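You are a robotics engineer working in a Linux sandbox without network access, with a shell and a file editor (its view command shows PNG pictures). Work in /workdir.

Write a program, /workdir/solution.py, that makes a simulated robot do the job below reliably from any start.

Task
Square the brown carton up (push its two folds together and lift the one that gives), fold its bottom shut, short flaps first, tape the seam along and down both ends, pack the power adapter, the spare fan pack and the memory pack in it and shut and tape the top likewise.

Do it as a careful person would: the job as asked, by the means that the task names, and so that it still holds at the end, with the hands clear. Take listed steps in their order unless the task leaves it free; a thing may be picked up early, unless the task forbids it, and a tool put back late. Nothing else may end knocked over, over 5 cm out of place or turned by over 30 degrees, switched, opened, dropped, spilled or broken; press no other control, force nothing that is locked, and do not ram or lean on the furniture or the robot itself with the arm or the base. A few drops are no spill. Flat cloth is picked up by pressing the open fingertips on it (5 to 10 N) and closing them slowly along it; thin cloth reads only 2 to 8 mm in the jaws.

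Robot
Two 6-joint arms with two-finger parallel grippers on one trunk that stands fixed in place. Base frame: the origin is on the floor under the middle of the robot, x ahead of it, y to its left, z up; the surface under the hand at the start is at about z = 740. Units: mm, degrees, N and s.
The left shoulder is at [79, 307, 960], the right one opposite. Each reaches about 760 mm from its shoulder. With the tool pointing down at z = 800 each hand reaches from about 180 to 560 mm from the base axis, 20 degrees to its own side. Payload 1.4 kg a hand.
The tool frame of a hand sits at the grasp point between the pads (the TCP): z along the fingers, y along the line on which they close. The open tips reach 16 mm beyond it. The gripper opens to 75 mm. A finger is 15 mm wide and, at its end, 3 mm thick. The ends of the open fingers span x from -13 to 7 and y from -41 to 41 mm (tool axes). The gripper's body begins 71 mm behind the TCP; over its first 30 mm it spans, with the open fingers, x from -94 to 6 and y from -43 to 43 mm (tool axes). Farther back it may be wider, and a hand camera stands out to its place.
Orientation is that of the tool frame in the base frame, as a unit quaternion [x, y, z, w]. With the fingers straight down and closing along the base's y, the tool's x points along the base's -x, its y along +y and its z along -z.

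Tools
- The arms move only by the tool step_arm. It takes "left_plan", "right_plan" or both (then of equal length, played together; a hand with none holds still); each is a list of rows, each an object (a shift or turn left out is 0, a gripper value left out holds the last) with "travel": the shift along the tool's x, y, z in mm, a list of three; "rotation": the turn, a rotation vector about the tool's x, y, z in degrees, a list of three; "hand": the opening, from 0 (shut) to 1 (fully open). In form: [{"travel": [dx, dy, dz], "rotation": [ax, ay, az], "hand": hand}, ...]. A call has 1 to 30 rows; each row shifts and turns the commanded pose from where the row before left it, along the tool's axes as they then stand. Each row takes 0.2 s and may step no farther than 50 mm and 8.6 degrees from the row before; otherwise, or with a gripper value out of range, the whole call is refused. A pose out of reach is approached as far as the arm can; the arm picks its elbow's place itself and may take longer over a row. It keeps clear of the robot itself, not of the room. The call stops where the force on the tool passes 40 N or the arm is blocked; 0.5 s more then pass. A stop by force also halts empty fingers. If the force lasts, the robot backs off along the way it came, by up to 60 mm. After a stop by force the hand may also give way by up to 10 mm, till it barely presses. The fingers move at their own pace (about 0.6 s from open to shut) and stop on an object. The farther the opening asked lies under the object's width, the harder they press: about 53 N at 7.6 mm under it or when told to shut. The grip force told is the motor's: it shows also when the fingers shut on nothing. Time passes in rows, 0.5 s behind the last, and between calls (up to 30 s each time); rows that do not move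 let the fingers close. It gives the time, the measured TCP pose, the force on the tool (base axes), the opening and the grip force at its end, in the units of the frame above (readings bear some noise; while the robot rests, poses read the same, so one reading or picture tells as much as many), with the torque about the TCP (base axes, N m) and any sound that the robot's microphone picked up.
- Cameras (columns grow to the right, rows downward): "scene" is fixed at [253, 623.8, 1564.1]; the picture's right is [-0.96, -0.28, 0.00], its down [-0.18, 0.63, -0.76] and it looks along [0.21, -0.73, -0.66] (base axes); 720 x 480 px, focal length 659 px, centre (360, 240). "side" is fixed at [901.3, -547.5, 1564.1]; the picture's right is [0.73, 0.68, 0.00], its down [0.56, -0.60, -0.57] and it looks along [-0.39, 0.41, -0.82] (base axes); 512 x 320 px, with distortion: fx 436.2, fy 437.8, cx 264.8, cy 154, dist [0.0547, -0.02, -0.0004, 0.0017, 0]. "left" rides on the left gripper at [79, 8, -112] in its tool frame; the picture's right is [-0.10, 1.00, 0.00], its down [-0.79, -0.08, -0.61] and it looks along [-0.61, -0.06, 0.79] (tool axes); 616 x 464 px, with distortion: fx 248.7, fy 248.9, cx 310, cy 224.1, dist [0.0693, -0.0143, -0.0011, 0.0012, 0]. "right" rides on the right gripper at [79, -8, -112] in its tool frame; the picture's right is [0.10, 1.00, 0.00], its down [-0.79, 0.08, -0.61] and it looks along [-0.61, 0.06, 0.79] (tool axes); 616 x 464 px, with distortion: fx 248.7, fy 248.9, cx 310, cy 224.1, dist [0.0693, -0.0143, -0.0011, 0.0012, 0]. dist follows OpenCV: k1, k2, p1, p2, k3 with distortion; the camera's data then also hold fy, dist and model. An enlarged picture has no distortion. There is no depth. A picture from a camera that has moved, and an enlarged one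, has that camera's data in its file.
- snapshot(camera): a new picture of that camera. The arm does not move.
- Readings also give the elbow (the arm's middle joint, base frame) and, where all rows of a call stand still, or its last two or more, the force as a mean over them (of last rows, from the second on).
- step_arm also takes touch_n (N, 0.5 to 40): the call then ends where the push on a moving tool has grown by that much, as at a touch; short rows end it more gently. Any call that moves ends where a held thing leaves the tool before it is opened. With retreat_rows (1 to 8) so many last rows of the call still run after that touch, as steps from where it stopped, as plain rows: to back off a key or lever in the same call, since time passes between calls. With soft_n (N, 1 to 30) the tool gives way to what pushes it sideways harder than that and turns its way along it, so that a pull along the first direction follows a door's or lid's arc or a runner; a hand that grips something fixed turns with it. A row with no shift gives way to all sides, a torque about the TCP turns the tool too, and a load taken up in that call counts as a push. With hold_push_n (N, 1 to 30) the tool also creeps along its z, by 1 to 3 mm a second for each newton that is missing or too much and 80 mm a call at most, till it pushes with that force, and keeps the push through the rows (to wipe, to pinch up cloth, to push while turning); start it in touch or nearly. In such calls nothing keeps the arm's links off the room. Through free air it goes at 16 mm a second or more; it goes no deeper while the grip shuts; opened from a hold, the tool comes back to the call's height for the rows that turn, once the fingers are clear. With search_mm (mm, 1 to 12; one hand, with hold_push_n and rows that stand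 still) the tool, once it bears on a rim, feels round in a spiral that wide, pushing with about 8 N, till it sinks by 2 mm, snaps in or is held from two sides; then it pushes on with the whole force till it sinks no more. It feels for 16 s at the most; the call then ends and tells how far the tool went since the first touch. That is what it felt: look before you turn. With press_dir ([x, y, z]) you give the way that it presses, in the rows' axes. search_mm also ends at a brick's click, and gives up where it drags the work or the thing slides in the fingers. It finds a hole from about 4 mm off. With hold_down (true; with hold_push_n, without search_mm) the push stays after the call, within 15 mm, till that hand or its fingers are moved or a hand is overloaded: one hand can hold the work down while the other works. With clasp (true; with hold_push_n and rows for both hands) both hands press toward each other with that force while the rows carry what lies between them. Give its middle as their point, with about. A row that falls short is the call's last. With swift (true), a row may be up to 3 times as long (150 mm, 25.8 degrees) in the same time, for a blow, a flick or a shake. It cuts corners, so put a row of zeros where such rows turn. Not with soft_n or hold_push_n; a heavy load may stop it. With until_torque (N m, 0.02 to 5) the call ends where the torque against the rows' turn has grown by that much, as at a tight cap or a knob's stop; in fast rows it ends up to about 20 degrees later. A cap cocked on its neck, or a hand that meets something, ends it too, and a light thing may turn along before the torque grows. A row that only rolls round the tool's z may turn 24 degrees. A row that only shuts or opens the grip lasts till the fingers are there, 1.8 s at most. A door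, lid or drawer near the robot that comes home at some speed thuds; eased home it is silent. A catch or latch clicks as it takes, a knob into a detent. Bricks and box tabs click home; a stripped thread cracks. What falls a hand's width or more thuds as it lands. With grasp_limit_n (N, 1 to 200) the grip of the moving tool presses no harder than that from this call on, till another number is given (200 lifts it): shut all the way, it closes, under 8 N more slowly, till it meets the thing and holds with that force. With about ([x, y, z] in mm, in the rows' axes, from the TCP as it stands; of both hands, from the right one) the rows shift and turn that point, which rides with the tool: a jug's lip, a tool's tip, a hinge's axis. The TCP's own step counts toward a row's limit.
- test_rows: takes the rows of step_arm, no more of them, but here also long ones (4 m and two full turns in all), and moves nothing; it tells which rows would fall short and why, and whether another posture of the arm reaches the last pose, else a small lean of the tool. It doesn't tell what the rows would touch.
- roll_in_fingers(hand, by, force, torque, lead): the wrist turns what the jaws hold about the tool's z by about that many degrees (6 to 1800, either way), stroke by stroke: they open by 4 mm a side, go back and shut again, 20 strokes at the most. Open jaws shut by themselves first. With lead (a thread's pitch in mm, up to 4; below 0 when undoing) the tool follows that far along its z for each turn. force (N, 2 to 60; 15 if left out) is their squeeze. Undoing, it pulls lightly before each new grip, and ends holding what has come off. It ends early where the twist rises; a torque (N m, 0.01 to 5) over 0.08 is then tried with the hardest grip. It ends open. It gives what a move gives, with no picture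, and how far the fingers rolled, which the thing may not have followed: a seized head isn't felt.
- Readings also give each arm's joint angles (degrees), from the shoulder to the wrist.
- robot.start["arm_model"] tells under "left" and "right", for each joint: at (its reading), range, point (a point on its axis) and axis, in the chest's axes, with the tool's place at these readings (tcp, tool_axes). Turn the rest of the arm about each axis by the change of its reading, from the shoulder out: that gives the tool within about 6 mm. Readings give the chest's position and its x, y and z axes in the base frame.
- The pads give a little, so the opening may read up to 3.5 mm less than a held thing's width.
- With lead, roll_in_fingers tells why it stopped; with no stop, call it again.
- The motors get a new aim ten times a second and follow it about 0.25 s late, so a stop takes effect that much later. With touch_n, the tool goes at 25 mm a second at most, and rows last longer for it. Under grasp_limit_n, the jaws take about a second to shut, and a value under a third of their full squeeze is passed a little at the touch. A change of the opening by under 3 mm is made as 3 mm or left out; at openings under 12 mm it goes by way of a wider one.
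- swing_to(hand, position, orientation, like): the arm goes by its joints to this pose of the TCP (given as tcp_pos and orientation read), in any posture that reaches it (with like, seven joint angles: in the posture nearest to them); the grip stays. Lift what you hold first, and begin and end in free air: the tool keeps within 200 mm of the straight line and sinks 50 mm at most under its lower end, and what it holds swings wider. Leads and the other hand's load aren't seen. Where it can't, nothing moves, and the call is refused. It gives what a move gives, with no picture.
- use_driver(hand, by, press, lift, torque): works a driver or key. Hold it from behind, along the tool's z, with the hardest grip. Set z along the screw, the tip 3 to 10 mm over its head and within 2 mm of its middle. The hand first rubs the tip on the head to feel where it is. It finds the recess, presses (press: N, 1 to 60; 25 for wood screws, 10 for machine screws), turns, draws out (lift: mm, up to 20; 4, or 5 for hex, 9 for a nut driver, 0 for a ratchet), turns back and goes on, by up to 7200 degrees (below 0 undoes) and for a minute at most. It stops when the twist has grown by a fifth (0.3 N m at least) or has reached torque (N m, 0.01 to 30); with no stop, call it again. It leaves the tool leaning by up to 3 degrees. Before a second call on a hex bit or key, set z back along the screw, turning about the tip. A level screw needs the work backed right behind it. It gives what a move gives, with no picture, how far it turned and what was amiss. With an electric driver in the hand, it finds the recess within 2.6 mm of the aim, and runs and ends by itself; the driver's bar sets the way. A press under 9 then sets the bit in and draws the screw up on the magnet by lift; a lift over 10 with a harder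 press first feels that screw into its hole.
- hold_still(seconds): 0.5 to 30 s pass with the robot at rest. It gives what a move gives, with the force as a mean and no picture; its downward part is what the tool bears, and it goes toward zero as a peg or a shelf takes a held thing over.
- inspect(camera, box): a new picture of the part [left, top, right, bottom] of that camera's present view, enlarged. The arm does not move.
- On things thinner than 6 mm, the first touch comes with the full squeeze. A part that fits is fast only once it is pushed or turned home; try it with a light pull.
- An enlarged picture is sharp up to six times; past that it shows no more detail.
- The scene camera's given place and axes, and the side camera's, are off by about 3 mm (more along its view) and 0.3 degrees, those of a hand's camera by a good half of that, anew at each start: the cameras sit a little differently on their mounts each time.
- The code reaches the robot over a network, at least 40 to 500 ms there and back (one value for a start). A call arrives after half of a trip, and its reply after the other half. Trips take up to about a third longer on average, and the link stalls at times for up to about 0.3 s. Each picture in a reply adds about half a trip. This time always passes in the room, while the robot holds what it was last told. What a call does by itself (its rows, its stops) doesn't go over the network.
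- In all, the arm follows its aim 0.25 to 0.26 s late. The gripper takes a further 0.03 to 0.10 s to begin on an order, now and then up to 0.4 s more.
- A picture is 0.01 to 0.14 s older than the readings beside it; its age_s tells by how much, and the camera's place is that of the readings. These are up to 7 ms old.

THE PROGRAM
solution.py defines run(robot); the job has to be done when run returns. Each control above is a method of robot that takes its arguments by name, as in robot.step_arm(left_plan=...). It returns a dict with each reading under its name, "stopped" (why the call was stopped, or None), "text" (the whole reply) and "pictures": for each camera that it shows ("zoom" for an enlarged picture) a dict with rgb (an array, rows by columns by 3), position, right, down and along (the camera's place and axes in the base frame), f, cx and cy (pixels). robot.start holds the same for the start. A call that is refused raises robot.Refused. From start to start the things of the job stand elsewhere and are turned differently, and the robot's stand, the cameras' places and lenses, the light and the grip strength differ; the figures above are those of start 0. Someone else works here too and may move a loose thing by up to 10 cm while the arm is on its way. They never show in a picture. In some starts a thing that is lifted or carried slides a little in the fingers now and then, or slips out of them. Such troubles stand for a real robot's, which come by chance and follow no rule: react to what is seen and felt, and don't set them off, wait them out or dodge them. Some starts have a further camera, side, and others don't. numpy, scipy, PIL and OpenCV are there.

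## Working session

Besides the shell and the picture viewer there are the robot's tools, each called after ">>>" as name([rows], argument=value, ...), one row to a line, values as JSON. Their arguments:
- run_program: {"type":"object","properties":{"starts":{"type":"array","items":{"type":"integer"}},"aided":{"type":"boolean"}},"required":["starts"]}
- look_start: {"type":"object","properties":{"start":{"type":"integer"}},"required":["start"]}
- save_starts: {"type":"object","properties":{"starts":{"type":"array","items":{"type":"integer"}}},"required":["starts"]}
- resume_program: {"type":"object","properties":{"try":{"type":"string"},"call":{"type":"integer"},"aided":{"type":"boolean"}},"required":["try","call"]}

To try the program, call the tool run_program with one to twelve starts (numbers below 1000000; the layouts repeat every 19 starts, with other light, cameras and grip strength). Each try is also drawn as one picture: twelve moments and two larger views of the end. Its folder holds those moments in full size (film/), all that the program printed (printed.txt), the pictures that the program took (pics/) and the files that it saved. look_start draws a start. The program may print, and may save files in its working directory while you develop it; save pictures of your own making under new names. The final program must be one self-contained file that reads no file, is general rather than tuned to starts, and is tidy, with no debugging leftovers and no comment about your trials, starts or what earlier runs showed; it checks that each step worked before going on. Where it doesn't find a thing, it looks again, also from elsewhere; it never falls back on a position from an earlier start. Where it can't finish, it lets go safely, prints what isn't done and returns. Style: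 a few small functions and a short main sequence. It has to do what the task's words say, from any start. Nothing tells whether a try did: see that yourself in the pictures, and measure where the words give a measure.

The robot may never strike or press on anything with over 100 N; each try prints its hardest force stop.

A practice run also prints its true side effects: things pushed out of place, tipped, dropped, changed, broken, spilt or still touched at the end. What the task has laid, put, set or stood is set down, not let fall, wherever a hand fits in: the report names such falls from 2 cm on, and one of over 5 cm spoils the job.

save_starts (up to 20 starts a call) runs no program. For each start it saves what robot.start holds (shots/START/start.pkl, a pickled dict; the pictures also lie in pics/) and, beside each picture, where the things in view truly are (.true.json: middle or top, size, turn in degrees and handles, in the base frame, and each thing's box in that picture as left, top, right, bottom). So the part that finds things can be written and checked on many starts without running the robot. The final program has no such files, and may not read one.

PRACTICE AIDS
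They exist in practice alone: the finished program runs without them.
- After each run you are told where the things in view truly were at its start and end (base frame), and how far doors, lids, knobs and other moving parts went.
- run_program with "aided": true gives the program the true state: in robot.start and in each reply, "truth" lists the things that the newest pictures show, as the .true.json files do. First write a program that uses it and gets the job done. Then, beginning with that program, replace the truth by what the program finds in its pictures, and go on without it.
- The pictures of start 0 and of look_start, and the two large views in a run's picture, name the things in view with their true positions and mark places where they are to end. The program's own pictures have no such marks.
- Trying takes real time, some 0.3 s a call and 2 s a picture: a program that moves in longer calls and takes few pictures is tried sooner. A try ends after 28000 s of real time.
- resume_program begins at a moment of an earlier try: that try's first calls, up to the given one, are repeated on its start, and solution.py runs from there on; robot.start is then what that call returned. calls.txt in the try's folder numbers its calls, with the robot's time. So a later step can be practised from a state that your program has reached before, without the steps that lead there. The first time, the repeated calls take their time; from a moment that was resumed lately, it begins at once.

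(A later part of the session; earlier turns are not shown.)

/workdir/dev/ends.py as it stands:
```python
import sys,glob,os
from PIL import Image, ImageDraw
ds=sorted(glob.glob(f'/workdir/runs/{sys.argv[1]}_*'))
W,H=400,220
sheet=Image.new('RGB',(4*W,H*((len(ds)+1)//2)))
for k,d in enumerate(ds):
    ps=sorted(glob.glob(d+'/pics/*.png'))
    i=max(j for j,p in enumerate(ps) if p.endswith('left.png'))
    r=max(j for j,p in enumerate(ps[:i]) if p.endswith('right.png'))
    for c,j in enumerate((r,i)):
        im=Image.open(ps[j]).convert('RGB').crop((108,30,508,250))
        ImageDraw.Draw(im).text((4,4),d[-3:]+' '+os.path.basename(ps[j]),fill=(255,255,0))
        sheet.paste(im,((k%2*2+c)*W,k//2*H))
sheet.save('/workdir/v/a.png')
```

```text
truly, parts that move: brown carton back bottom flap turns from 90 (shut) to 0 (open) degrees: 0 at the start, 0 to 0 on the way, 0 at the end; brown carton back wall turns from 90 (shut) to 0 (open) degrees: 178 at the start, 178 to 178 on the way, 178 at the end; brown carton front bottom flap turns from 90 (shut) to 0 (open) degrees: 0 at the start, 0 to 0 on the way, 0 at the end; brown carton left bottom flap turns from 90 (shut) to 0 (open) degrees: 0 at the start, 0 to 0 on the way, 0 at the end; brown carton right bottom flap turns from 90 (shut) to 0 (open) degrees: -0 at the start, -0 to -0 on the way, -0 at the end; brown carton left wall turns from 90 (shut) to 0 (open) degrees: 2 at the start, 2 to 2 on the way, 2 at the end; brown carton right wall turns from 90 (shut) to 0 (open) degrees: 2 at the start, 2 to 2 on the way, 2 at the end; brown carton back top flap turns from 90 (shut) to 0 (open) degrees: 0 at the start, 0 to 0 on the way, 0 at the end
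Trouble: the power adapter is not found.
Trouble: a move was stopped: out of reach.
Trouble: the power adapter is not found.
Trouble: the fan pack lies where it cannot be gripped.
Trouble: the fan pack is not gripped.
Trouble: the fan pack lies where it cannot be gripped.
Trouble: the fan pack lies where it cannot be gripped.
Trouble: the fan pack is not gripped.
Not done: make room, square the carton up, fold its bottom shut, tape its bottom, turn it over, pack the power adapter, pack the fan pack, pack the memory pack, fold its top shut, tape its top.

start 170: the program ran to its end; ended at 1232 s after 536 calls; force stops 1, the hardest at 40 N; side effects: none; picture: runs/116_start170/film.png
truly, at the start (base frame, mm): brown carton middle [430.0, -105.0, 750.0], turned -90.0 degrees; power adapter middle [605.0, 129.0, 763.0], turned -88.0 degrees; brown carton inside top [390.0, -105.0, 826.0], turned -90.0 degrees; spare fan pack middle [354.0, 84.0, 761.0], turned -59.0 degrees; memory pack middle [545.0, 238.0, 758.0], turned -17.0 degrees; brown carton back bottom flap middle [346.0, -255.0, 759.0], turned to 0.0 degrees (shut 90.0, open 0.0); brown carton back wall middle [430.0, -255.0, 759.0], turned to 178.0 degrees (shut 90.0, open 0.0); brown carton front bottom flap middle [346.0, -105.0, 750.0], turned to 0.0 degrees (shut 90.0, open 0.0); grey work board middle [460.0, -180.0, 744.0], turned -90.0 degrees; brown carton left bottom flap middle [350.0, -70.0, 756.0], turned to 0.0 degrees (shut 90.0, open 0.0); brown carton back top flap middle [514.0, -255.0, 759.0], turned to 0.0 degrees (shut 90.0, open 0.0); brown carton left wall middle [430.0, -70.0, 756.0], turned to 2.0 degrees (shut 90.0, open 0.0); brown carton front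 top flap middle [514.0, -105.0, 750.0], turned to 0.0 degrees (shut 90.0, open 0.0); brown carton left top flap middle [510.0, -70.0, 756.0], turned to 0.0 degrees (shut 90.0, open 0.0); red tape gun middle [456.0, -488.0, 777.0], turned 6.0 degrees
truly, at the end (base frame, mm): brown carton middle [486.0, -69.0, 795.0], turned -48.0 degrees; power adapter middle [427.0, -179.0, 770.0], turned -136.0 degrees; brown carton inside top [428.0, -120.0, 756.0], turned -48.0 degrees; memory pack middle [482.0, -144.0, 791.0], turned -139.0 degrees; red tape gun middle [456.0, -493.0, 777.0], turned 5.0 degrees; brown carton back wall middle [372.0, -173.0, 795.0], turned to 90.8 degrees (shut 90.0, open 0.0); brown carton back top flap middle [401.0, -147.0, 841.0], turned to 90.2 degrees (shut 90.0, open 0.0); brown carton right top flap middle [478.0, -176.0, 837.0], turned to 90.0 degrees (shut 90.0, open 0.0); brown carton right wall middle [503.0, -204.0, 795.0], turned to 89.2 degrees (shut 90.0, open 0.0); brown carton back bottom flap middle [401.0, -147.0, 750.0], turned to 90.0 degrees (shut 90.0, open 0.0); grey work board middle [461.0, -181.0, 744.0], turned -90.0 degrees; brown carton front top flap middle [457.0, -94.0, 841.0], turned to 90.3 degrees (shut 90.0, open 0.0); brown carton left top flap middle [380.0, -66.0, 835.0], turned to 93.6 degrees (shut 90.0, open 0.0); brown carton left wall middle [354.0, -38.0, 795.0], turned to 89.2 degrees (shut 90.0, open 0.0); brown carton left bottom flap middle [380.0, -66.0, 754.0], turned to 90.1 degrees (shut 90.0, open 0.0); brown carton front bottom flap middle [457.0, -94.0, 750.0], turned to 90.0 degrees (shut 90.0, open 0.0)
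truly, parts that move: brown carton back bottom flap turns from 90 (shut) to 0 (open) degrees: 0 at the start, -15.4 to 90.3 on the way, 90 at the end; brown carton back wall turns from 90 (shut) to 0 (open) degrees: 178 at the start, 45 to 178 on the way, 90.8 at the end; brown carton front bottom flap turns from 90 (shut) to 0 (open) degrees: 0 at the start, -8 to 90.5 on the way, 90 at the end; brown carton left bottom flap turns from 90 (shut) to 0 (open) degrees: 0 at the start, 0 to 170.9 on the way, 90.1 at the end; brown carton back top flap turns from 90 (shut) to 0 (open) degrees: 0 at the start, -0.5 to 90.4 on the way, 90.2 at the end; brown carton left wall turns from 90 (shut) to 0 (open) degrees: 2 at the start, 2 to 135 on the way, 89.2 at the end; brown carton front top flap turns from 90 (shut) to 0 (open) degrees: 0 at the start, -9.9 to 90.3 on the way, 90.3 at the end; brown carton left top flap turns from 90 (shut) to 0 (open) degrees: 0 at the start, 0 to 171.8 on the way, 93.6 at the end
Trouble: a move was stopped: stopped in row 7 (right hand): the force on the tool passed its limit at 40 N (the readings are from after the stop); the commanded pose is now the measured one.
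The carton is packed and taped.

start 171: the program ran to its end; ended at 1208 s after 529 calls; force stops 0; side effects: none; picture: runs/116_start171/film.png
truly, at the start (base frame, mm): brown carton middle [474.0, -205.0, 750.0], turned -90.0 degrees; power adapter middle [619.0, -30.0, 763.0], turned -39.0 degrees; brown carton inside top [434.0, -205.0, 826.0], turned -90.0 degrees; spare fan pack middle [492.0, 3.0, 761.0], turned -49.0 degrees; memory pack middle [507.0, 146.0, 758.0], turned -27.0 degrees; brown carton left bottom flap middle [394.0, -170.0, 756.0], turned to 0.0 degrees (shut 90.0, open 0.0); brown carton front bottom flap middle [390.0, -205.0, 750.0], turned to 0.0 degrees (shut 90.0, open 0.0); brown carton left wall middle [474.0, -170.0, 756.0], turned to 2.0 degrees (shut 90.0, open 0.0); brown carton back bottom flap middle [391.0, -355.0, 759.0], turned to 0.0 degrees (shut 90.0, open 0.0); brown carton back wall middle [474.0, -355.0, 759.0], turned to 178.0 degrees (shut 90.0, open 0.0); grey work board middle [504.0, -280.0, 744.0], turned -90.0 degrees; brown carton left top flap middle [554.0, -170.0, 756.0], turned to 0.0 degrees (shut 90.0, open 0.0); brown carton front top flap middle [558.0, -205.0, 750.0], turned to 0.0 degrees (shut 90.0, open 0.0); brown carton back top flap middle [558.0, -355.0, 759.0], turned to 0.0 degrees (shut 90.0, open 0.0)
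truly, at the end (base frame, mm): brown carton middle [490.0, -62.0, 795.0], turned -47.0 degrees; power adapter middle [431.0, -176.0, 770.0], turned -136.0 degrees; brown carton inside top [434.0, -114.0, 756.0], turned -47.0 degrees; spare fan pack middle [498.0, -138.0, 768.0], turned -138.0 degrees; memory pack middle [484.0, -139.0, 791.0], turned -138.0 degrees; brown carton back wall middle [378.0, -167.0, 795.0], turned to 90.9 degrees (shut 90.0, open 0.0); brown carton back top flap middle [407.0, -141.0, 841.0], turned to 90.2 degrees (shut 90.0, open 0.0); brown carton right top flap middle [484.0, -169.0, 837.0], turned to 90.0 degrees (shut 90.0, open 0.0); grey work board middle [505.0, -281.0, 744.0], turned -90.0 degrees; brown carton right wall middle [510.0, -197.0, 795.0], turned to 89.1 degrees (shut 90.0, open 0.0); red tape gun middle [501.0, -595.0, 777.0], turned 6.0 degrees; brown carton back bottom flap middle [407.0, -141.0, 750.0], turned to 90.0 degrees (shut 90.0, open 0.0); brown carton left top flap middle [385.0, -60.0, 836.0], turned to 91.3 degrees (shut 90.0, open 0.0); brown carton front top flap middle [462.0, -88.0, 841.0], turned to 90.3 degrees (shut 90.0, open 0.0); brown carton left wall middle [359.0, -32.0, 795.0], turned to 89.1 degrees (shut 90.0, open 0.0); brown carton left bottom flap middle [385.0, -60.0, 754.0], turned to 90.8 degrees (shut 90.0, open 0.0)
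truly, parts that move: brown carton left bottom flap turns from 90 (shut) to 0 (open) degrees: 0 at the start, 0 to 172 on the way, 90.8 at the end; brown carton front bottom flap turns from 90 (shut) to 0 (open) degrees: 0 at the start, -3.3 to 90.5 on the way, 90 at the end; brown carton left wall turns from 90 (shut) to 0 (open) degrees: 2 at the start, 2 to 135 on the way, 89.1 at the end; brown carton back bottom flap turns from 90 (shut) to 0 (open) degrees: 0 at the start, -12.6 to 90.3 on the way, 90 at the end; brown carton back wall turns from 90 (shut) to 0 (open) degrees: 178 at the start, 45 to 178 on the way, 90.9 at the end; brown carton left top flap turns from 90 (shut) to 0 (open) degrees: 0 at the start, 0 to 168.7 on the way, 91.3 at the end; brown carton front top flap turns from 90 (shut) to 0 (open) degrees: 0 at the start, -10.6 to 90.3 on the way, 90.3 at the end; brown carton back top flap turns from 90 (shut) to 0 (open) degrees: 0 at the start, 0 to 90.4 on the way, 90.2 at the end
The carton is packed and taped.

start 172: the program ran to its end; ended at 1238 s after 539 calls; force stops 0; side effects: none; picture: runs/116_start172/film.png
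truly, at the start (base frame, mm): brown carton middle [430.0, -105.0, 750.0], turned -90.0 degrees; power adapter middle [510.0, 75.0, 763.0], turned 26.0 degrees; brown carton inside top [390.0, -105.0, 826.0], turned -90.0 degrees; spare fan pack middle [349.0, 150.0, 761.0], turned 178.0 degrees; memory pack middle [450.0, 245.0, 758.0], turned 96.0 degrees; brown carton left bottom flap middle [350.0, -70.0, 756.0], turned to 0.0 degrees (shut 90.0, open 0.0); brown carton front bottom flap middle [346.0, -105.0, 750.0], turned to 0.0 degrees (shut 90.0, open 0.0); brown carton left wall middle [430.0, -70.0, 756.0], turned to 2.0 degrees (shut 90.0, open 0.0); brown carton back bottom flap middle [346.0, -255.0, 759.0], turned to 0.0 degrees (shut 90.0, open 0.0); grey work board middle [460.0, -180.0, 744.0], turned -90.0 degrees; brown carton back wall middle [430.0, -255.0, 759.0], turned to 178.0 degrees (shut 90.0, open 0.0); brown carton right bottom flap middle [350.0, -290.0, 752.0], turned to -0.0 degrees (shut 90.0, open 0.0); brown carton left top flap middle [510.0, -70.0, 756.0], turned to 0.0 degrees (shut 90.0, open 0.0); brown carton front top flap middle [514.0, -105.0, 750.0], turned to 0.0 degrees (shut 90.0, open 0.0); brown carton right wall middle [430.0, -290.0, 752.0], turned to 2.0 degrees (shut 90.0, open 0.0); brown carton back top flap middle [514.0, -255.0, 759.0], turned to 0.0 degrees (shut 90.0, open 0.0)
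truly, at the end (base frame, mm): brown carton middle [483.0, -71.0, 795.0], turned -48.0 degrees; power adapter middle [427.0, -191.0, 770.0], turned 42.0 degrees; brown carton inside top [426.0, -122.0, 756.0], turned -48.0 degrees; spare fan pack middle [492.0, -149.0, 768.0], turned -137.0 degrees; memory pack middle [481.0, -153.0, 791.0], turned 42.0 degrees; red tape gun middle [455.0, -488.0, 777.0], turned 6.0 degrees; brown carton back wall middle [372.0, -177.0, 795.0], turned to 91.8 degrees (shut 90.0, open 0.0); brown carton back top flap middle [400.0, -152.0, 841.0], turned to 90.3 degrees (shut 90.0, open 0.0); brown carton right top flap middle [476.0, -179.0, 837.0], turned to 90.0 degrees (shut 90.0, open 0.0); brown carton right wall middle [502.0, -207.0, 795.0], turned to 88.2 degrees (shut 90.0, open 0.0); brown carton back bottom flap middle [400.0, -152.0, 750.0], turned to 90.0 degrees (shut 90.0, open 0.0); grey work board middle [461.0, -181.0, 744.0], turned -90.0 degrees; brown carton front top flap middle [454.0, -96.0, 841.0], turned to 90.3 degrees (shut 90.0, open 0.0); brown carton left top flap middle [378.0, -69.0, 837.0], turned to 90.9 degrees (shut 90.0, open 0.0); brown carton left wall middle [352.0, -41.0, 795.0], turned to 88.2 degrees (shut 90.0, open 0.0); brown carton left bottom flap middle [379.0, -69.0, 753.0], turned to 89.7 degrees (shut 90.0, open 0.0)
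truly, parts that move: brown carton left bottom flap turns from 90 (shut) to 0 (open) degrees: 0 at the start, 0 to 170.5 on the way, 89.7 at the end; brown carton front bottom flap turns from 90 (shut) to 0 (open) degrees: 0 at the start, -4.2 to 90.4 on the way, 90 at the end; brown carton left wall turns from 90 (shut) to 0 (open) degrees: 2 at the start, 2 to 135 on the way, 88.2 at the end; brown carton back bottom flap turns from 90 (shut) to 0 (open) degrees: 0 at the start, -16.8 to 90.3 on the way, 90 at the end; brown carton back wall turns from 90 (shut) to 0 (open) degrees: 178 at the start, 45 to 178 on the way, 91.8 at the end; brown carton right bottom flap turns from 90 (shut) to 0 (open) degrees: -0 at the start, -0 to 98 on the way, 89.7 at the end; brown carton left top flap turns from 90 (shut) to 0 (open) degrees: 0 at the start, 0 to 167.5 on the way, 90.9 at the end; brown carton front top flap turns from 90 (shut) to 0 (open) degrees: 0 at the start, -10.2 to 90.3 on the way, 90.3 at the end
The carton is packed and taped.

start 173: the program ran to its end; ended at 1153 s after 521 calls; force stops 0; side effects: none; picture: runs/116_start173/film.png
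truly, at the start (base frame, mm): brown carton middle [330.0, -55.0, 750.0], turned -90.0 degrees; power adapter middle [452.0, 132.0, 763.0], turned -87.0 degrees; brown carton inside top [290.0, -55.0, 826.0], turned -90.0 degrees; spare fan pack middle [217.0, 118.0, 761.0], turned -120.0 degrees; memory pack middle [444.0, 279.0, 758.0], turned 72.0 degrees; brown carton left wall middle [330.0, -20.0, 756.0], turned to 2.0 degrees (shut 90.0, open 0.0); brown carton left bottom flap middle [250.0, -20.0, 756.0], turned to 0.0 degrees (shut 90.0, open 0.0); brown carton front bottom flap middle [246.0, -55.0, 750.0], turned to 0.0 degrees (shut 90.0, open 0.0); grey work board middle [360.0, -130.0, 744.0], turned -90.0 degrees; brown carton left top flap middle [410.0, -20.0, 756.0], turned to 0.0 degrees (shut 90.0, open 0.0); brown carton front top flap middle [414.0, -55.0, 750.0], turned to 0.0 degrees (shut 90.0, open 0.0); brown carton back wall middle [330.0, -205.0, 759.0], turned to 178.0 degrees (shut 90.0, open 0.0); brown carton back bottom flap middle [246.0, -205.0, 759.0], turned to 0.0 degrees (shut 90.0, open 0.0); brown carton back top flap middle [414.0, -205.0, 759.0], turned to 0.0 degrees (shut 90.0, open 0.0); brown carton right wall middle [330.0, -240.0, 752.0], turned to 2.0 degrees (shut 90.0, open 0.0); brown carton right bottom flap middle [250.0, -240.0, 752.0], turned to -0.0 degrees (shut 90.0, open 0.0)
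truly, at the end (base frame, mm): brown carton middle [466.0, -75.0, 795.0], turned -48.0 degrees; power adapter middle [406.0, -189.0, 770.0], turned -136.0 degrees; spare fan pack middle [473.0, -151.0, 768.0], turned -137.0 degrees; memory pack middle [461.0, -157.0, 791.0], turned 43.0 degrees; red tape gun middle [357.0, -438.0, 777.0], turned 6.0 degrees; brown carton back wall middle [354.0, -181.0, 795.0], turned to 91.1 degrees (shut 90.0, open 0.0); brown carton back top flap middle [382.0, -155.0, 841.0], turned to 90.2 degrees (shut 90.0, open 0.0); brown carton right top flap middle [459.0, -183.0, 837.0], turned to 90.0 degrees (shut 90.0, open 0.0); brown carton right wall middle [485.0, -211.0, 795.0], turned to 88.9 degrees (shut 90.0, open 0.0); brown carton back bottom flap middle [382.0, -155.0, 750.0], turned to 90.0 degrees (shut 90.0, open 0.0); brown carton front top flap middle [438.0, -101.0, 841.0], turned to 90.3 degrees (shut 90.0, open 0.0); brown carton left top flap middle [361.0, -73.0, 834.0], turned to 94.6 degrees (shut 90.0, open 0.0); grey work board middle [361.0, -131.0, 744.0], turned -90.0 degrees; brown carton left wall middle [335.0, -45.0, 795.0], turned to 88.9 degrees (shut 90.0, open 0.0); brown carton left bottom flap middle [361.0, -73.0, 755.0], turned to 91.6 degrees (shut 90.0, open 0.0); brown carton front bottom flap middle [438.0, -101.0, 750.0], turned to 90.0 degrees (shut 90.0, open 0.0)
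truly, parts that move: brown carton left wall turns from 90 (shut) to 0 (open) degrees: 2 at the start, 2 to 135 on the way, 88.9 at the end; brown carton left bottom flap turns from 90 (shut) to 0 (open) degrees: 0 at the start, 0 to 172 on the way, 91.6 at the end; brown carton front bottom flap turns from 90 (shut) to 0 (open) degrees: 0 at the start, -1 to 90.6 on the way, 90 at the end; brown carton left top flap turns from 90 (shut) to 0 (open) degrees: 0 at the start, 0 to 172 on the way, 94.6 at the end; brown carton front top flap turns from 90 (shut) to 0 (open) degrees: 0 at the start, -9.7 to 90.3 on the way, 90.3 at the end; brown carton back wall turns from 90 (shut) to 0 (open) degrees: 178 at the start, 45 to 178 on the way, 91.1 at the end; brown carton back bottom flap turns from 90 (shut) to 0 (open) degrees: 0 at the start, -14.6 to 90.3 on the way, 90 at the end; brown carton back top flap turns from 90 (shut) to 0 (open) degrees: 0 at the start, 0 to 90.6 on the way, 90.2 at the end
The carton is packed and taped.

start 174: the program ran to its end; ended at 1227 s after 562 calls; force stops 0; side effects: none; picture: runs/116_start174/film.png
truly, at the start (base frame, mm): brown carton middle [475.0, -74.0, 750.0], turned -90.0 degrees; power adapter middle [617.0, 122.0, 763.0], turned -73.0 degrees; brown carton inside top [436.0, -74.0, 826.0], turned -90.0 degrees; spare fan pack middle [390.0, 85.0, 761.0], turned 96.0 degrees; memory pack middle [596.0, 264.0, 758.0], turned 158.0 degrees; brown carton front bottom flap middle [392.0, -75.0, 750.0], turned to 0.0 degrees (shut 90.0, open 0.0); brown carton left bottom flap middle [395.0, -40.0, 756.0], turned to 0.0 degrees (shut 90.0, open 0.0); brown carton back bottom flap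 middle [393.0, -225.0, 759.0], turned to 0.0 degrees (shut 90.0, open 0.0); brown carton left wall middle [475.0, -39.0, 756.0], turned to 2.0 degrees (shut 90.0, open 0.0); brown carton back wall middle [477.0, -224.0, 759.0], turned to 178.0 degrees (shut 90.0, open 0.0); grey work board middle [506.0, -149.0, 744.0], turned -90.0 degrees; brown carton left top flap middle [555.0, -38.0, 756.0], turned to 0.0 degrees (shut 90.0, open 0.0); brown carton front top flap middle [559.0, -73.0, 750.0], turned to 0.0 degrees (shut 90.0, open 0.0); brown carton back top flap middle [560.0, -223.0, 759.0], turned to 0.0 degrees (shut 90.0, open 0.0); red tape gun middle [504.0, -457.0, 777.0], turned 6.0 degrees
truly, at the end (base frame, mm): brown carton middle [494.0, -61.0, 795.0], turned -48.0 degrees; power adapter middle [434.0, -178.0, 770.0], turned -136.0 degrees; brown carton inside top [437.0, -113.0, 756.0], turned -48.0 degrees; spare fan pack middle [504.0, -141.0, 768.0], turned 41.0 degrees; memory pack middle [492.0, -145.0, 791.0], turned 42.0 degrees; brown carton back wall middle [384.0, -169.0, 795.0], turned to 92.5 degrees (shut 90.0, open 0.0); brown carton back top flap middle [413.0, -143.0, 841.0], turned to 90.2 degrees (shut 90.0, open 0.0); red tape gun middle [501.0, -456.0, 777.0], turned 6.0 degrees; brown carton right top flap middle [488.0, -171.0, 837.0], turned to 90.0 degrees (shut 90.0, open 0.0); brown carton right wall middle [514.0, -198.0, 795.0], turned to 87.5 degrees (shut 90.0, open 0.0); brown carton back bottom flap middle [413.0, -143.0, 750.0], turned to 90.0 degrees (shut 90.0, open 0.0); brown carton left top flap middle [390.0, -60.0, 836.0], turned to 91.1 degrees (shut 90.0, open 0.0); brown carton front top flap middle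 [465.0, -87.0, 841.0], turned to 90.3 degrees (shut 90.0, open 0.0); grey work board middle [507.0, -149.0, 744.0], turned -90.0 degrees; brown carton left wall middle [364.0, -33.0, 795.0], turned to 87.5 degrees (shut 90.0, open 0.0); brown carton left bottom flap middle [390.0, -60.0, 753.0], turned to 89.7 degrees (shut 90.0, open 0.0)
truly, parts that move: brown carton front bottom flap turns from 90 (shut) to 0 (open) degrees: 0 at the start, -1.5 to 90.3 on the way, 90 at the end; brown carton left bottom flap turns from 90 (shut) to 0 (open) degrees: 0 at the start, 0 to 172 on the way, 89.7 at the end; brown carton back bottom flap turns from 90 (shut) to 0 (open) degrees: 0 at the start, -19.9 to 90.3 on the way, 90 at the end; brown carton left wall turns from 90 (shut) to 0 (open) degrees: 2 at the start, 2 to 135 on the way, 87.5 at the end; brown carton back wall turns from 90 (shut) to 0 (open) degrees: 178 at the start, 45 to 178 on the way, 92.5 at the end; brown carton left top flap turns from 90 (shut) to 0 (open) degrees: 0 at the start, 0 to 167.3 on the way, 91.1 at the end; brown carton front top flap turns from 90 (shut) to 0 (open) degrees: 0 at the start, -11.2 to 90.3 on the way, 90.3 at the end; brown carton back top flap turns from 90 (shut) to 0 (open) degrees: 0 at the start, 0 to 90.5 on the way, 90.2 at the end
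The carton is packed and taped.

start 175: the program ran to its end; ended at 1306 s after 529 calls; force stops 0; side effects: none; picture: runs/116_start175/film.png
truly, at the start (base frame, mm): brown carton middle [430.0, -105.0, 750.0], turned -90.0 degrees; power adapter middle [544.0, 69.0, 763.0], turned -1.0 degrees; brown carton inside top [390.0, -105.0, 826.0], turned -90.0 degrees; spare fan pack middle [401.0, 140.0, 761.0], turned 161.0 degrees; memory pack middle [487.0, 242.0, 758.0], turned -82.0 degrees; brown carton left bottom flap middle [350.0, -70.0, 756.0], turned to 0.0 degrees (shut 90.0, open 0.0); brown carton front bottom flap middle [346.0, -105.0, 750.0], turned to 0.0 degrees (shut 90.0, open 0.0); brown carton left wall middle [430.0, -70.0, 756.0], turned to 2.0 degrees (shut 90.0, open 0.0); brown carton back bottom flap middle [346.0, -255.0, 759.0], turned to 0.0 degrees (shut 90.0, open 0.0); brown carton right bottom flap middle [350.0, -290.0, 752.0], turned to -0.0 degrees (shut 90.0, open 0.0); brown carton back wall middle [430.0, -255.0, 759.0], turned to 178.0 degrees (shut 90.0, open 0.0); grey work board middle [460.0, -180.0, 744.0], turned -90.0 degrees; brown carton left top flap middle [510.0, -70.0, 756.0], turned to 0.0 degrees (shut 90.0, open 0.0); brown carton front top flap middle [514.0, -105.0, 750.0], turned to 0.0 degrees (shut 90.0, open 0.0); brown carton right wall middle [430.0, -290.0, 752.0], turned to 2.0 degrees (shut 90.0, open 0.0); brown carton back top flap middle [514.0, -255.0, 759.0], turned to 0.0 degrees (shut 90.0, open 0.0)
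truly, at the end (base frame, mm): brown carton middle [487.0, -75.0, 795.0], turned -47.0 degrees; power adapter middle [428.0, -187.0, 770.0], turned 43.0 degrees; brown carton inside top [431.0, -127.0, 756.0], turned -47.0 degrees; spare fan pack middle [496.0, -151.0, 768.0], turned -137.0 degrees; memory pack middle [481.0, -155.0, 791.0], turned -137.0 degrees; red tape gun middle [458.0, -491.0, 777.0], turned 6.0 degrees; brown carton back wall middle [375.0, -179.0, 795.0], turned to 90.4 degrees (shut 90.0, open 0.0); brown carton back top flap middle [403.0, -153.0, 841.0], turned to 90.2 degrees (shut 90.0, open 0.0); brown carton right top flap middle [481.0, -181.0, 837.0], turned to 90.0 degrees (shut 90.0, open 0.0); brown carton right wall middle [507.0, -209.0, 795.0], turned to 89.6 degrees (shut 90.0, open 0.0); brown carton back bottom flap middle [403.0, -153.0, 750.0], turned to 90.0 degrees (shut 90.0, open 0.0); grey work board middle [461.0, -180.0, 744.0], turned -90.0 degrees; brown carton left top flap middle [381.0, -73.0, 834.0], turned to 94.2 degrees (shut 90.0, open 0.0); brown carton front top flap middle [459.0, -100.0, 841.0], turned to 90.3 degrees (shut 90.0, open 0.0); brown carton left wall middle [355.0, -45.0, 795.0], turned to 89.6 degrees (shut 90.0, open 0.0); brown carton left bottom flap middle [381.0, -73.0, 756.0], turned to 93.4 degrees (shut 90.0, open 0.0)
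truly, parts that move: brown carton left bottom flap turns from 90 (shut) to 0 (open) degrees: 0 at the start, 0 to 172 on the way, 93.4 at the end; brown carton front bottom flap turns from 90 (shut) to 0 (open) degrees: 0 at the start, -4.4 to 90.7 on the way, 90 at the end; brown carton left wall turns from 90 (shut) to 0 (open) degrees: 2 at the start, 2 to 135 on the way, 89.6 at the end; brown carton back bottom flap turns from 90 (shut) to 0 (open) degrees: 0 at the start, -11.8 to 90.3 on the way, 90 at the end; brown carton right bottom flap turns from 90 (shut) to 0 (open) degrees: -0 at the start, -0 to 98 on the way, 89.7 at the end; brown carton back wall turns from 90 (shut) to 0 (open) degrees: 178 at the start, 45 to 178 on the way, 90.4 at the end; brown carton left top flap turns from 90 (shut) to 0 (open) degrees: 0 at the start, 0 to 172 on the way, 94.2 at the end; brown carton front top flap turns from 90 (shut) to 0 (open) degrees: 0 at the start, -10.2 to 90.3 on the way, 90.3 at the end
The carton is packed and taped.

start 176: the program ran to its end; ended at 1108 s after 497 calls; force stops 0; side effects: none; picture: runs/116_start176/film.png
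truly, at the start (base frame, mm): brown carton middle [468.0, -107.0, 750.0], turned -90.0 degrees; power adapter middle [589.0, 81.0, 763.0], turned -87.0 degrees; brown carton inside top [429.0, -107.0, 826.0], turned -90.0 degrees; spare fan pack middle [471.0, 53.0, 761.0], turned -75.0 degrees; memory pack middle [544.0, 207.0, 758.0], turned 148.0 degrees; brown carton front bottom flap middle [384.0, -107.0, 750.0], turned to 0.0 degrees (shut 90.0, open 0.0); brown carton left bottom flap middle [388.0, -72.0, 756.0], turned to 0.0 degrees (shut 90.0, open 0.0); brown carton back bottom flap middle [385.0, -257.0, 759.0], turned to 0.0 degrees (shut 90.0, open 0.0); brown carton left wall middle [468.0, -72.0, 756.0], turned to 2.0 degrees (shut 90.0, open 0.0); brown carton right bottom flap middle [389.0, -292.0, 752.0], turned to -0.0 degrees (shut 90.0, open 0.0); brown carton back wall middle [469.0, -257.0, 759.0], turned to 178.0 degrees (shut 90.0, open 0.0); grey work board middle [499.0, -182.0, 744.0], turned -90.0 degrees; brown carton right wall middle [469.0, -292.0, 752.0], turned to 2.0 degrees (shut 90.0, open 0.0); brown carton left top flap middle [548.0, -71.0, 756.0], turned to 0.0 degrees (shut 90.0, open 0.0); brown carton front top flap middle [552.0, -107.0, 750.0], turned to 0.0 degrees (shut 90.0, open 0.0); brown carton back top flap middle [553.0, -256.0, 759.0], turned to 0.0 degrees (shut 90.0, open 0.0)
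truly, at the end (base frame, mm): brown carton middle [485.0, -67.0, 795.0], turned -48.0 degrees; power adapter middle [421.0, -178.0, 770.0], turned -138.0 degrees; brown carton inside top [428.0, -118.0, 756.0], turned -48.0 degrees; spare fan pack middle [494.0, -141.0, 768.0], turned -139.0 degrees; memory pack middle [481.0, -146.0, 791.0], turned 42.0 degrees; brown carton back wall middle [372.0, -171.0, 795.0], turned to 90.9 degrees (shut 90.0, open 0.0); brown carton back top flap middle [400.0, -145.0, 841.0], turned to 90.2 degrees (shut 90.0, open 0.0); red tape gun middle [500.0, -498.0, 777.0], turned 6.0 degrees; brown carton right top flap middle [477.0, -174.0, 837.0], turned to 89.9 degrees (shut 90.0, open 0.0); brown carton right wall middle [503.0, -202.0, 795.0], turned to 89.1 degrees (shut 90.0, open 0.0); brown carton back bottom flap middle [400.0, -145.0, 750.0], turned to 90.0 degrees (shut 90.0, open 0.0); brown carton front top flap middle [456.0, -92.0, 841.0], turned to 90.2 degrees (shut 90.0, open 0.0); brown carton left top flap middle [379.0, -64.0, 833.0], turned to 95.5 degrees (shut 90.0, open 0.0); grey work board middle [499.0, -183.0, 744.0], turned -90.0 degrees; brown carton left wall middle [354.0, -36.0, 795.0], turned to 89.1 degrees (shut 90.0, open 0.0); brown carton left bottom flap middle [380.0, -64.0, 754.0], turned to 90.1 degrees (shut 90.0, open 0.0)
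truly, parts that move: brown carton front bottom flap turns from 90 (shut) to 0 (open) degrees: 0 at the start, -2 to 90.4 on the way, 90 at the end; brown carton left bottom flap turns from 90 (shut) to 0 (open) degrees: 0 at the start, 0 to 172 on the way, 90.1 at the end; brown carton back bottom flap turns from 90 (shut) to 0 (open) degrees: 0 at the start, -11.9 to 90.3 on the way, 90 at the end; brown carton left wall turns from 90 (shut) to 0 (open) degrees: 2 at the start, 2 to 135 on the way, 89.1 at the end; brown carton right bottom flap turns from 90 (shut) to 0 (open) degrees: -0 at the start, -0 to 96.7 on the way, 89.7 at the end; brown carton back wall turns from 90 (shut) to 0 (open) degrees: 178 at the start, 45 to 178 on the way, 90.9 at the end; brown carton right wall turns from 90 (shut) to 0 (open) degrees: 2 at the start, 2 to 135 on the way, 89.1 at the end; brown carton left top flap turns from 90 (shut) to 0 (open) degrees: 0 at the start, 0 to 171.3 on the way, 95.5 at the end
The carton is packed and taped.

start 177: the program ran to its end; ended at 1178 s after 515 calls; force stops 0; side effects: none; picture: runs/116_start177/film.png
truly, at the start (base frame, mm): brown carton middle [380.0, -255.0, 750.0], turned -90.0 degrees; power adapter middle [502.0, -68.0, 763.0], turned -87.0 degrees; brown carton inside top [340.0, -255.0, 826.0], turned -90.0 degrees; spare fan pack middle [301.0, -81.0, 761.0], turned 83.0 degrees; memory pack middle [468.0, 81.0, 758.0], turned -47.0 degrees; brown carton front bottom flap middle [296.0, -255.0, 750.0], turned to 0.0 degrees (shut 90.0, open 0.0); brown carton left bottom flap middle [300.0, -220.0, 756.0], turned to 0.0 degrees (shut 90.0, open 0.0); brown carton left wall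 middle [380.0, -220.0, 756.0], turned to 2.0 degrees (shut 90.0, open 0.0); brown carton back bottom flap middle [296.0, -405.0, 759.0], turned to 0.0 degrees (shut 90.0, open 0.0); brown carton back wall middle [380.0, -405.0, 759.0], turned to 178.0 degrees (shut 90.0, open 0.0); grey work board middle [410.0, -330.0, 744.0], turned -90.0 degrees; brown carton left top flap middle [460.0, -220.0, 756.0], turned to 0.0 degrees (shut 90.0, open 0.0); brown carton front top flap middle [464.0, -255.0, 750.0], turned to 0.0 degrees (shut 90.0, open 0.0); brown carton back top flap middle [464.0, -405.0, 759.0], turned to 0.0 degrees (shut 90.0, open 0.0); red tape gun middle [406.0, -638.0, 777.0], turned 6.0 degrees
truly, at the end (base frame, mm): brown carton middle [479.0, -107.0, 795.0], turned -48.0 degrees; power adapter middle [417.0, -222.0, 770.0], turned -137.0 degrees; spare fan pack middle [485.0, -182.0, 768.0], turned -138.0 degrees; memory pack middle [476.0, -189.0, 791.0], turned -139.0 degrees; brown carton back top flap middle [395.0, -186.0, 841.0], turned to 90.2 degrees (shut 90.0, open 0.0); brown carton back wall middle [367.0, -212.0, 795.0], turned to 91.0 degrees (shut 90.0, open 0.0); grey work board middle [411.0, -331.0, 744.0], turned -90.0 degrees; brown carton right top flap middle [472.0, -215.0, 837.0], turned to 90.0 degrees (shut 90.0, open 0.0); brown carton right wall middle [498.0, -243.0, 795.0], turned to 89.0 degrees (shut 90.0, open 0.0); brown carton back bottom flap middle [395.0, -186.0, 750.0], turned to 90.0 degrees (shut 90.0, open 0.0); brown carton left top flap middle [374.0, -104.0, 836.0], turned to 91.3 degrees (shut 90.0, open 0.0); brown carton front top flap middle [451.0, -133.0, 841.0], turned to 90.3 degrees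 (shut 90.0, open 0.0); red tape gun middle [407.0, -645.0, 777.0], turned 6.0 degrees; brown carton left wall middle [348.0, -76.0, 795.0], turned to 89.0 degrees (shut 90.0, open 0.0); brown carton left bottom flap middle [374.0, -104.0, 755.0], turned to 92.6 degrees (shut 90.0, open 0.0); brown carton front bottom flap middle [451.0, -133.0, 750.0], turned to 90.0 degrees (shut 90.0, open 0.0)
truly, parts that move: brown carton front bottom flap turns from 90 (shut) to 0 (open) degrees: 0 at the start, -4.9 to 90.6 on the way, 90 at the end; brown carton left bottom flap turns from 90 (shut) to 0 (open) degrees: 0 at the start, 0 to 172 on the way, 92.6 at the end; brown carton left wall turns from 90 (shut) to 0 (open) degrees: 2 at the start, 2 to 135 on the way, 89 at the end; brown carton back bottom flap turns from 90 (shut) to 0 (open) degrees: 0 at the start, -13.7 to 90.3 on the way, 90 at the end; brown carton back wall turns from 90 (shut) to 0 (open) degrees: 178 at the start, 45 to 178 on the way, 91 at the end; brown carton left top flap turns from 90 (shut) to 0 (open) degrees: 0 at the start, 0 to 170.1 on the way, 91.3 at the end; brown carton front top flap turns from 90 (shut) to 0 (open) degrees: 0 at the start, -13.7 to 90.3 on the way, 90.3 at the end; brown carton back top flap turns from 90 (shut) to 0 (open) degrees: 0 at the start, 0 to 90.5 on the way, 90.2 at the end
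The carton is packed and taped.

start 178: the program ran to its end; ended at 1248 s after 557 calls; force stops 0; side effects: none; picture: runs/116_start178/film.png
truly, at the start (base frame, mm): brown carton middle [391.0, -60.0, 750.0], turned -105.0 degrees; power adapter middle [506.0, 168.0, 763.0], turned -148.0 degrees; brown carton inside top [352.0, -50.0, 826.0], turned -105.0 degrees; spare fan pack middle [297.0, 154.0, 761.0], turned 53.0 degrees; memory pack middle [388.0, 223.0, 758.0], turned -179.0 degrees; brown carton back bottom flap middle [271.0, -184.0, 759.0], turned to 0.0 degrees (shut 90.0, open 0.0); brown carton front bottom flap middle [310.0, -39.0, 750.0], turned to 0.0 degrees (shut 90.0, open 0.0); brown carton left bottom flap middle [322.0, -6.0, 756.0], turned to 0.0 degrees (shut 90.0, open 0.0); brown carton back wall middle [352.0, -205.0, 759.0], turned to 178.0 degrees (shut 90.0, open 0.0); grey work board middle [402.0, -121.0, 744.0], turned -90.0 degrees; brown carton left wall middle [400.0, -26.0, 756.0], turned to 2.0 degrees (shut 90.0, open 0.0); brown carton right bottom flap middle [266.0, -219.0, 752.0], turned to -0.0 degrees (shut 90.0, open 0.0); brown carton right wall middle [343.0, -239.0, 752.0], turned to 2.0 degrees (shut 90.0, open 0.0); brown carton back top flap middle [433.0, -227.0, 759.0], turned to 0.0 degrees (shut 90.0, open 0.0); brown carton front top flap middle [472.0, -82.0, 750.0], turned to 0.0 degrees (shut 90.0, open 0.0); brown carton left top flap middle [477.0, -47.0, 756.0], turned to 0.0 degrees (shut 90.0, open 0.0)
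truly, at the end (base frame, mm): brown carton middle [479.0, -63.0, 795.0], turned -48.0 degrees; power adapter middle [422.0, -179.0, 770.0], turned -136.0 degrees; brown carton inside top [422.0, -114.0, 756.0], turned -48.0 degrees; spare fan pack middle [491.0, -141.0, 768.0], turned 41.0 degrees; red tape gun middle [397.0, -428.0, 777.0], turned 6.0 degrees; brown carton back wall middle [369.0, -170.0, 795.0], turned to 92.3 degrees (shut 90.0, open 0.0); brown carton back top flap middle [397.0, -144.0, 841.0], turned to 90.2 degrees (shut 90.0, open 0.0); brown carton right top flap middle [472.0, -172.0, 837.0], turned to 90.0 degrees (shut 90.0, open 0.0); brown carton right wall middle [499.0, -200.0, 795.0], turned to 87.7 degrees (shut 90.0, open 0.0); brown carton back bottom flap middle [397.0, -144.0, 750.0], turned to 90.0 degrees (shut 90.0, open 0.0); brown carton right bottom flap middle [472.0, -172.0, 753.0], turned to 89.7 degrees (shut 90.0, open 0.0); brown carton front top flap middle [451.0, -88.0, 841.0], turned to 90.3 degrees (shut 90.0, open 0.0); brown carton left top flap middle [376.0, -61.0, 834.0], turned to 94.8 degrees (shut 90.0, open 0.0); grey work board middle [402.0, -121.0, 744.0], turned -90.0 degrees; brown carton left wall middle [349.0, -33.0, 795.0], turned to 87.7 degrees (shut 90.0, open 0.0); brown carton left bottom flap middle [376.0, -61.0, 754.0], turned to 91.1 degrees (shut 90.0, open 0.0)
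truly, parts that move: brown carton back bottom flap turns from 90 (shut) to 0 (open) degrees: 0 at the start, -18.9 to 90.3 on the way, 90 at the end; brown carton front bottom flap turns from 90 (shut) to 0 (open) degrees: 0 at the start, -7.1 to 90.4 on the way, 90 at the end; brown carton left bottom flap turns from 90 (shut) to 0 (open) degrees: 0 at the start, 0 to 172 on the way, 91.1 at the end; brown carton back wall turns from 90 (shut) to 0 (open) degrees: 178 at the start, 45 to 178 on the way, 92.3 at the end; brown carton left wall turns from 90 (shut) to 0 (open) degrees: 2 at the start, 2 to 135 on the way, 87.7 at the end; brown carton right bottom flap turns from 90 (shut) to 0 (open) degrees: -0 at the start, -0 to 101.6 on the way, 89.7 at the end; brown carton right wall turns from 90 (shut) to 0 (open) degrees: 2 at the start, 2 to 135 on the way, 87.7 at the end; brown carton back top flap turns from 90 (shut) to 0 (open) degrees: 0 at the start, -0.2 to 90.5 on the way, 90.2 at the end
Trouble: the tape gun has slid in the jaws.
The carton is packed and taped.
```

```bash
cd /workdir; python3 dev/ends.py 116; cat dev/t45.py | head -30; ls runs/116_start169/pics | wc -l; ls runs/116_start169/pics | grep png | head -100 | tr '\n' ' '
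```

```text
"""t45.py: redo the looks of a clean try, with the state of a logged try of the same start"""
import sys,os
exec(open('/workdir/dev/lib.py').read())
os.chdir('/tmp'); _ov=overlay
src=open('/workdir/src/z_dbg.py').read(); exec(src[:src.index('_see, _update')]); print=builtins.print
def cell_from(f):
    st=load(f); c=Cell(Counted(type('R',(),dict(start=st['cell']['last'],Refused=None)))); restore(c,st); return c
def pic(f):
    p=json.load(open(f+'.json')); p['rgb']=np.array(Image.open(f+'.png').convert('RGB')); return p
def cam_of(p): return pose(p['position'],Rotation.from_matrix(np.column_stack([p['right'],p['down'],p['along']])).as_matrix())
def mounts(run):
    st=load(f'/workdir/shots/0/start.pkl'); c=Cell(Fake(st))
    return {n:inv(c.arms[n].reading)@cam_of(st['pictures'][n]) for n in SIDE}
M=mounts(0)
def view_of(c,f,width=0):
    p=pic(f); n=f.split('_')[-1]
    if n in SIDE:
        T=cam_of(p)@inv(M[n]); c.last={**c.last,n+'_tcp_pos':T[:3,3],n+'_orientation':Rotation.from_matrix(T[:3,:3]).as_quat(),n+'_gripper_width':width}
    return c.prepared(c.arms.get(n,c.scene),p)
F=Belief.fit
def look(c,f,t,*a,width=0):
    v=view_of(c,f,width); fits=[]
    def fit(self,view,thing,place,values):
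        r=F(self,view,thing,place,values); fits.append((r,place)); return r
    Belief.fit=fit; r=c.see(v,t,*a); Belief.fit=F
    print(f[-9:],[(round(a.share,2),a.count) for a,_ in fits],round(r,1),ints(t.place[:3,3]),round(heading(t.place)),ints(t.values),'g',len(t.guesses))
    return overlay(v,[t],f[-9:])
if __name__=='__main__':
    c=cell_from('/workdir/runs/108_start154/cp_taped.pkl'); d='/workdir/runs/107_start154/pics/'; carton=c.carton
    ims=[look(c,d+'298_left',carton,carton.place,280)]
214
000_left.png 000_right.png 000_scene.png 000_side.png 001_scene.png 007_scene.png 009_right.png 012_right.png 016_right.png 018_right.png 021_right.png 027_left.png 030_left.png 032_left.png 036_left.png 038_left.png 041_left.png 044_left.png 045_scene.png 048_left.png 051_left.png 052_scene.png 054_left.png 057_left.png 058_scene.png 060_left.png 063_left.png 064_scene.png 072_scene.png 077_scene.png 079_right.png 082_right.png 086_right.png 088_right.png 091_right.png 096_left.png 098_left.png 101_left.png 104_left.png 107_left.png 109_left.png 111_left.png 116_scene.png 117_left.png 134_left.png 136_left.png 137_scene.png 139_left.png 141_scene.png 142_left.png 144_left.png 146_left.png 147_scene.png 149_left.png 151_left.png 152_scene.png 154_left.png 157_left.png 160_scene.png 161_left.png 173_left.png 176_left.png 179_scene.png 180_left.png 196_left.png 198_scene.png 199_left.png 201_left.png 203_left.png 204_scene.png 206_left.png 208_left.png 209_scene.png 211_left.png 213_left.png 214_scene.png 216_left.png 219_left.png 220_scene.png 230_left.png 234_left.png 236_scene.png 237_left.png 239_left.png 241_left.png 242_scene.png 245_left.png 256_left.png 258_scene.png 259_left.png 261_left.png 278_left.png 281_left.png 283_scene.png 284_left.png 286_left.png 288_left.png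 298_left.png 302_left.png 304_scene.png 
```

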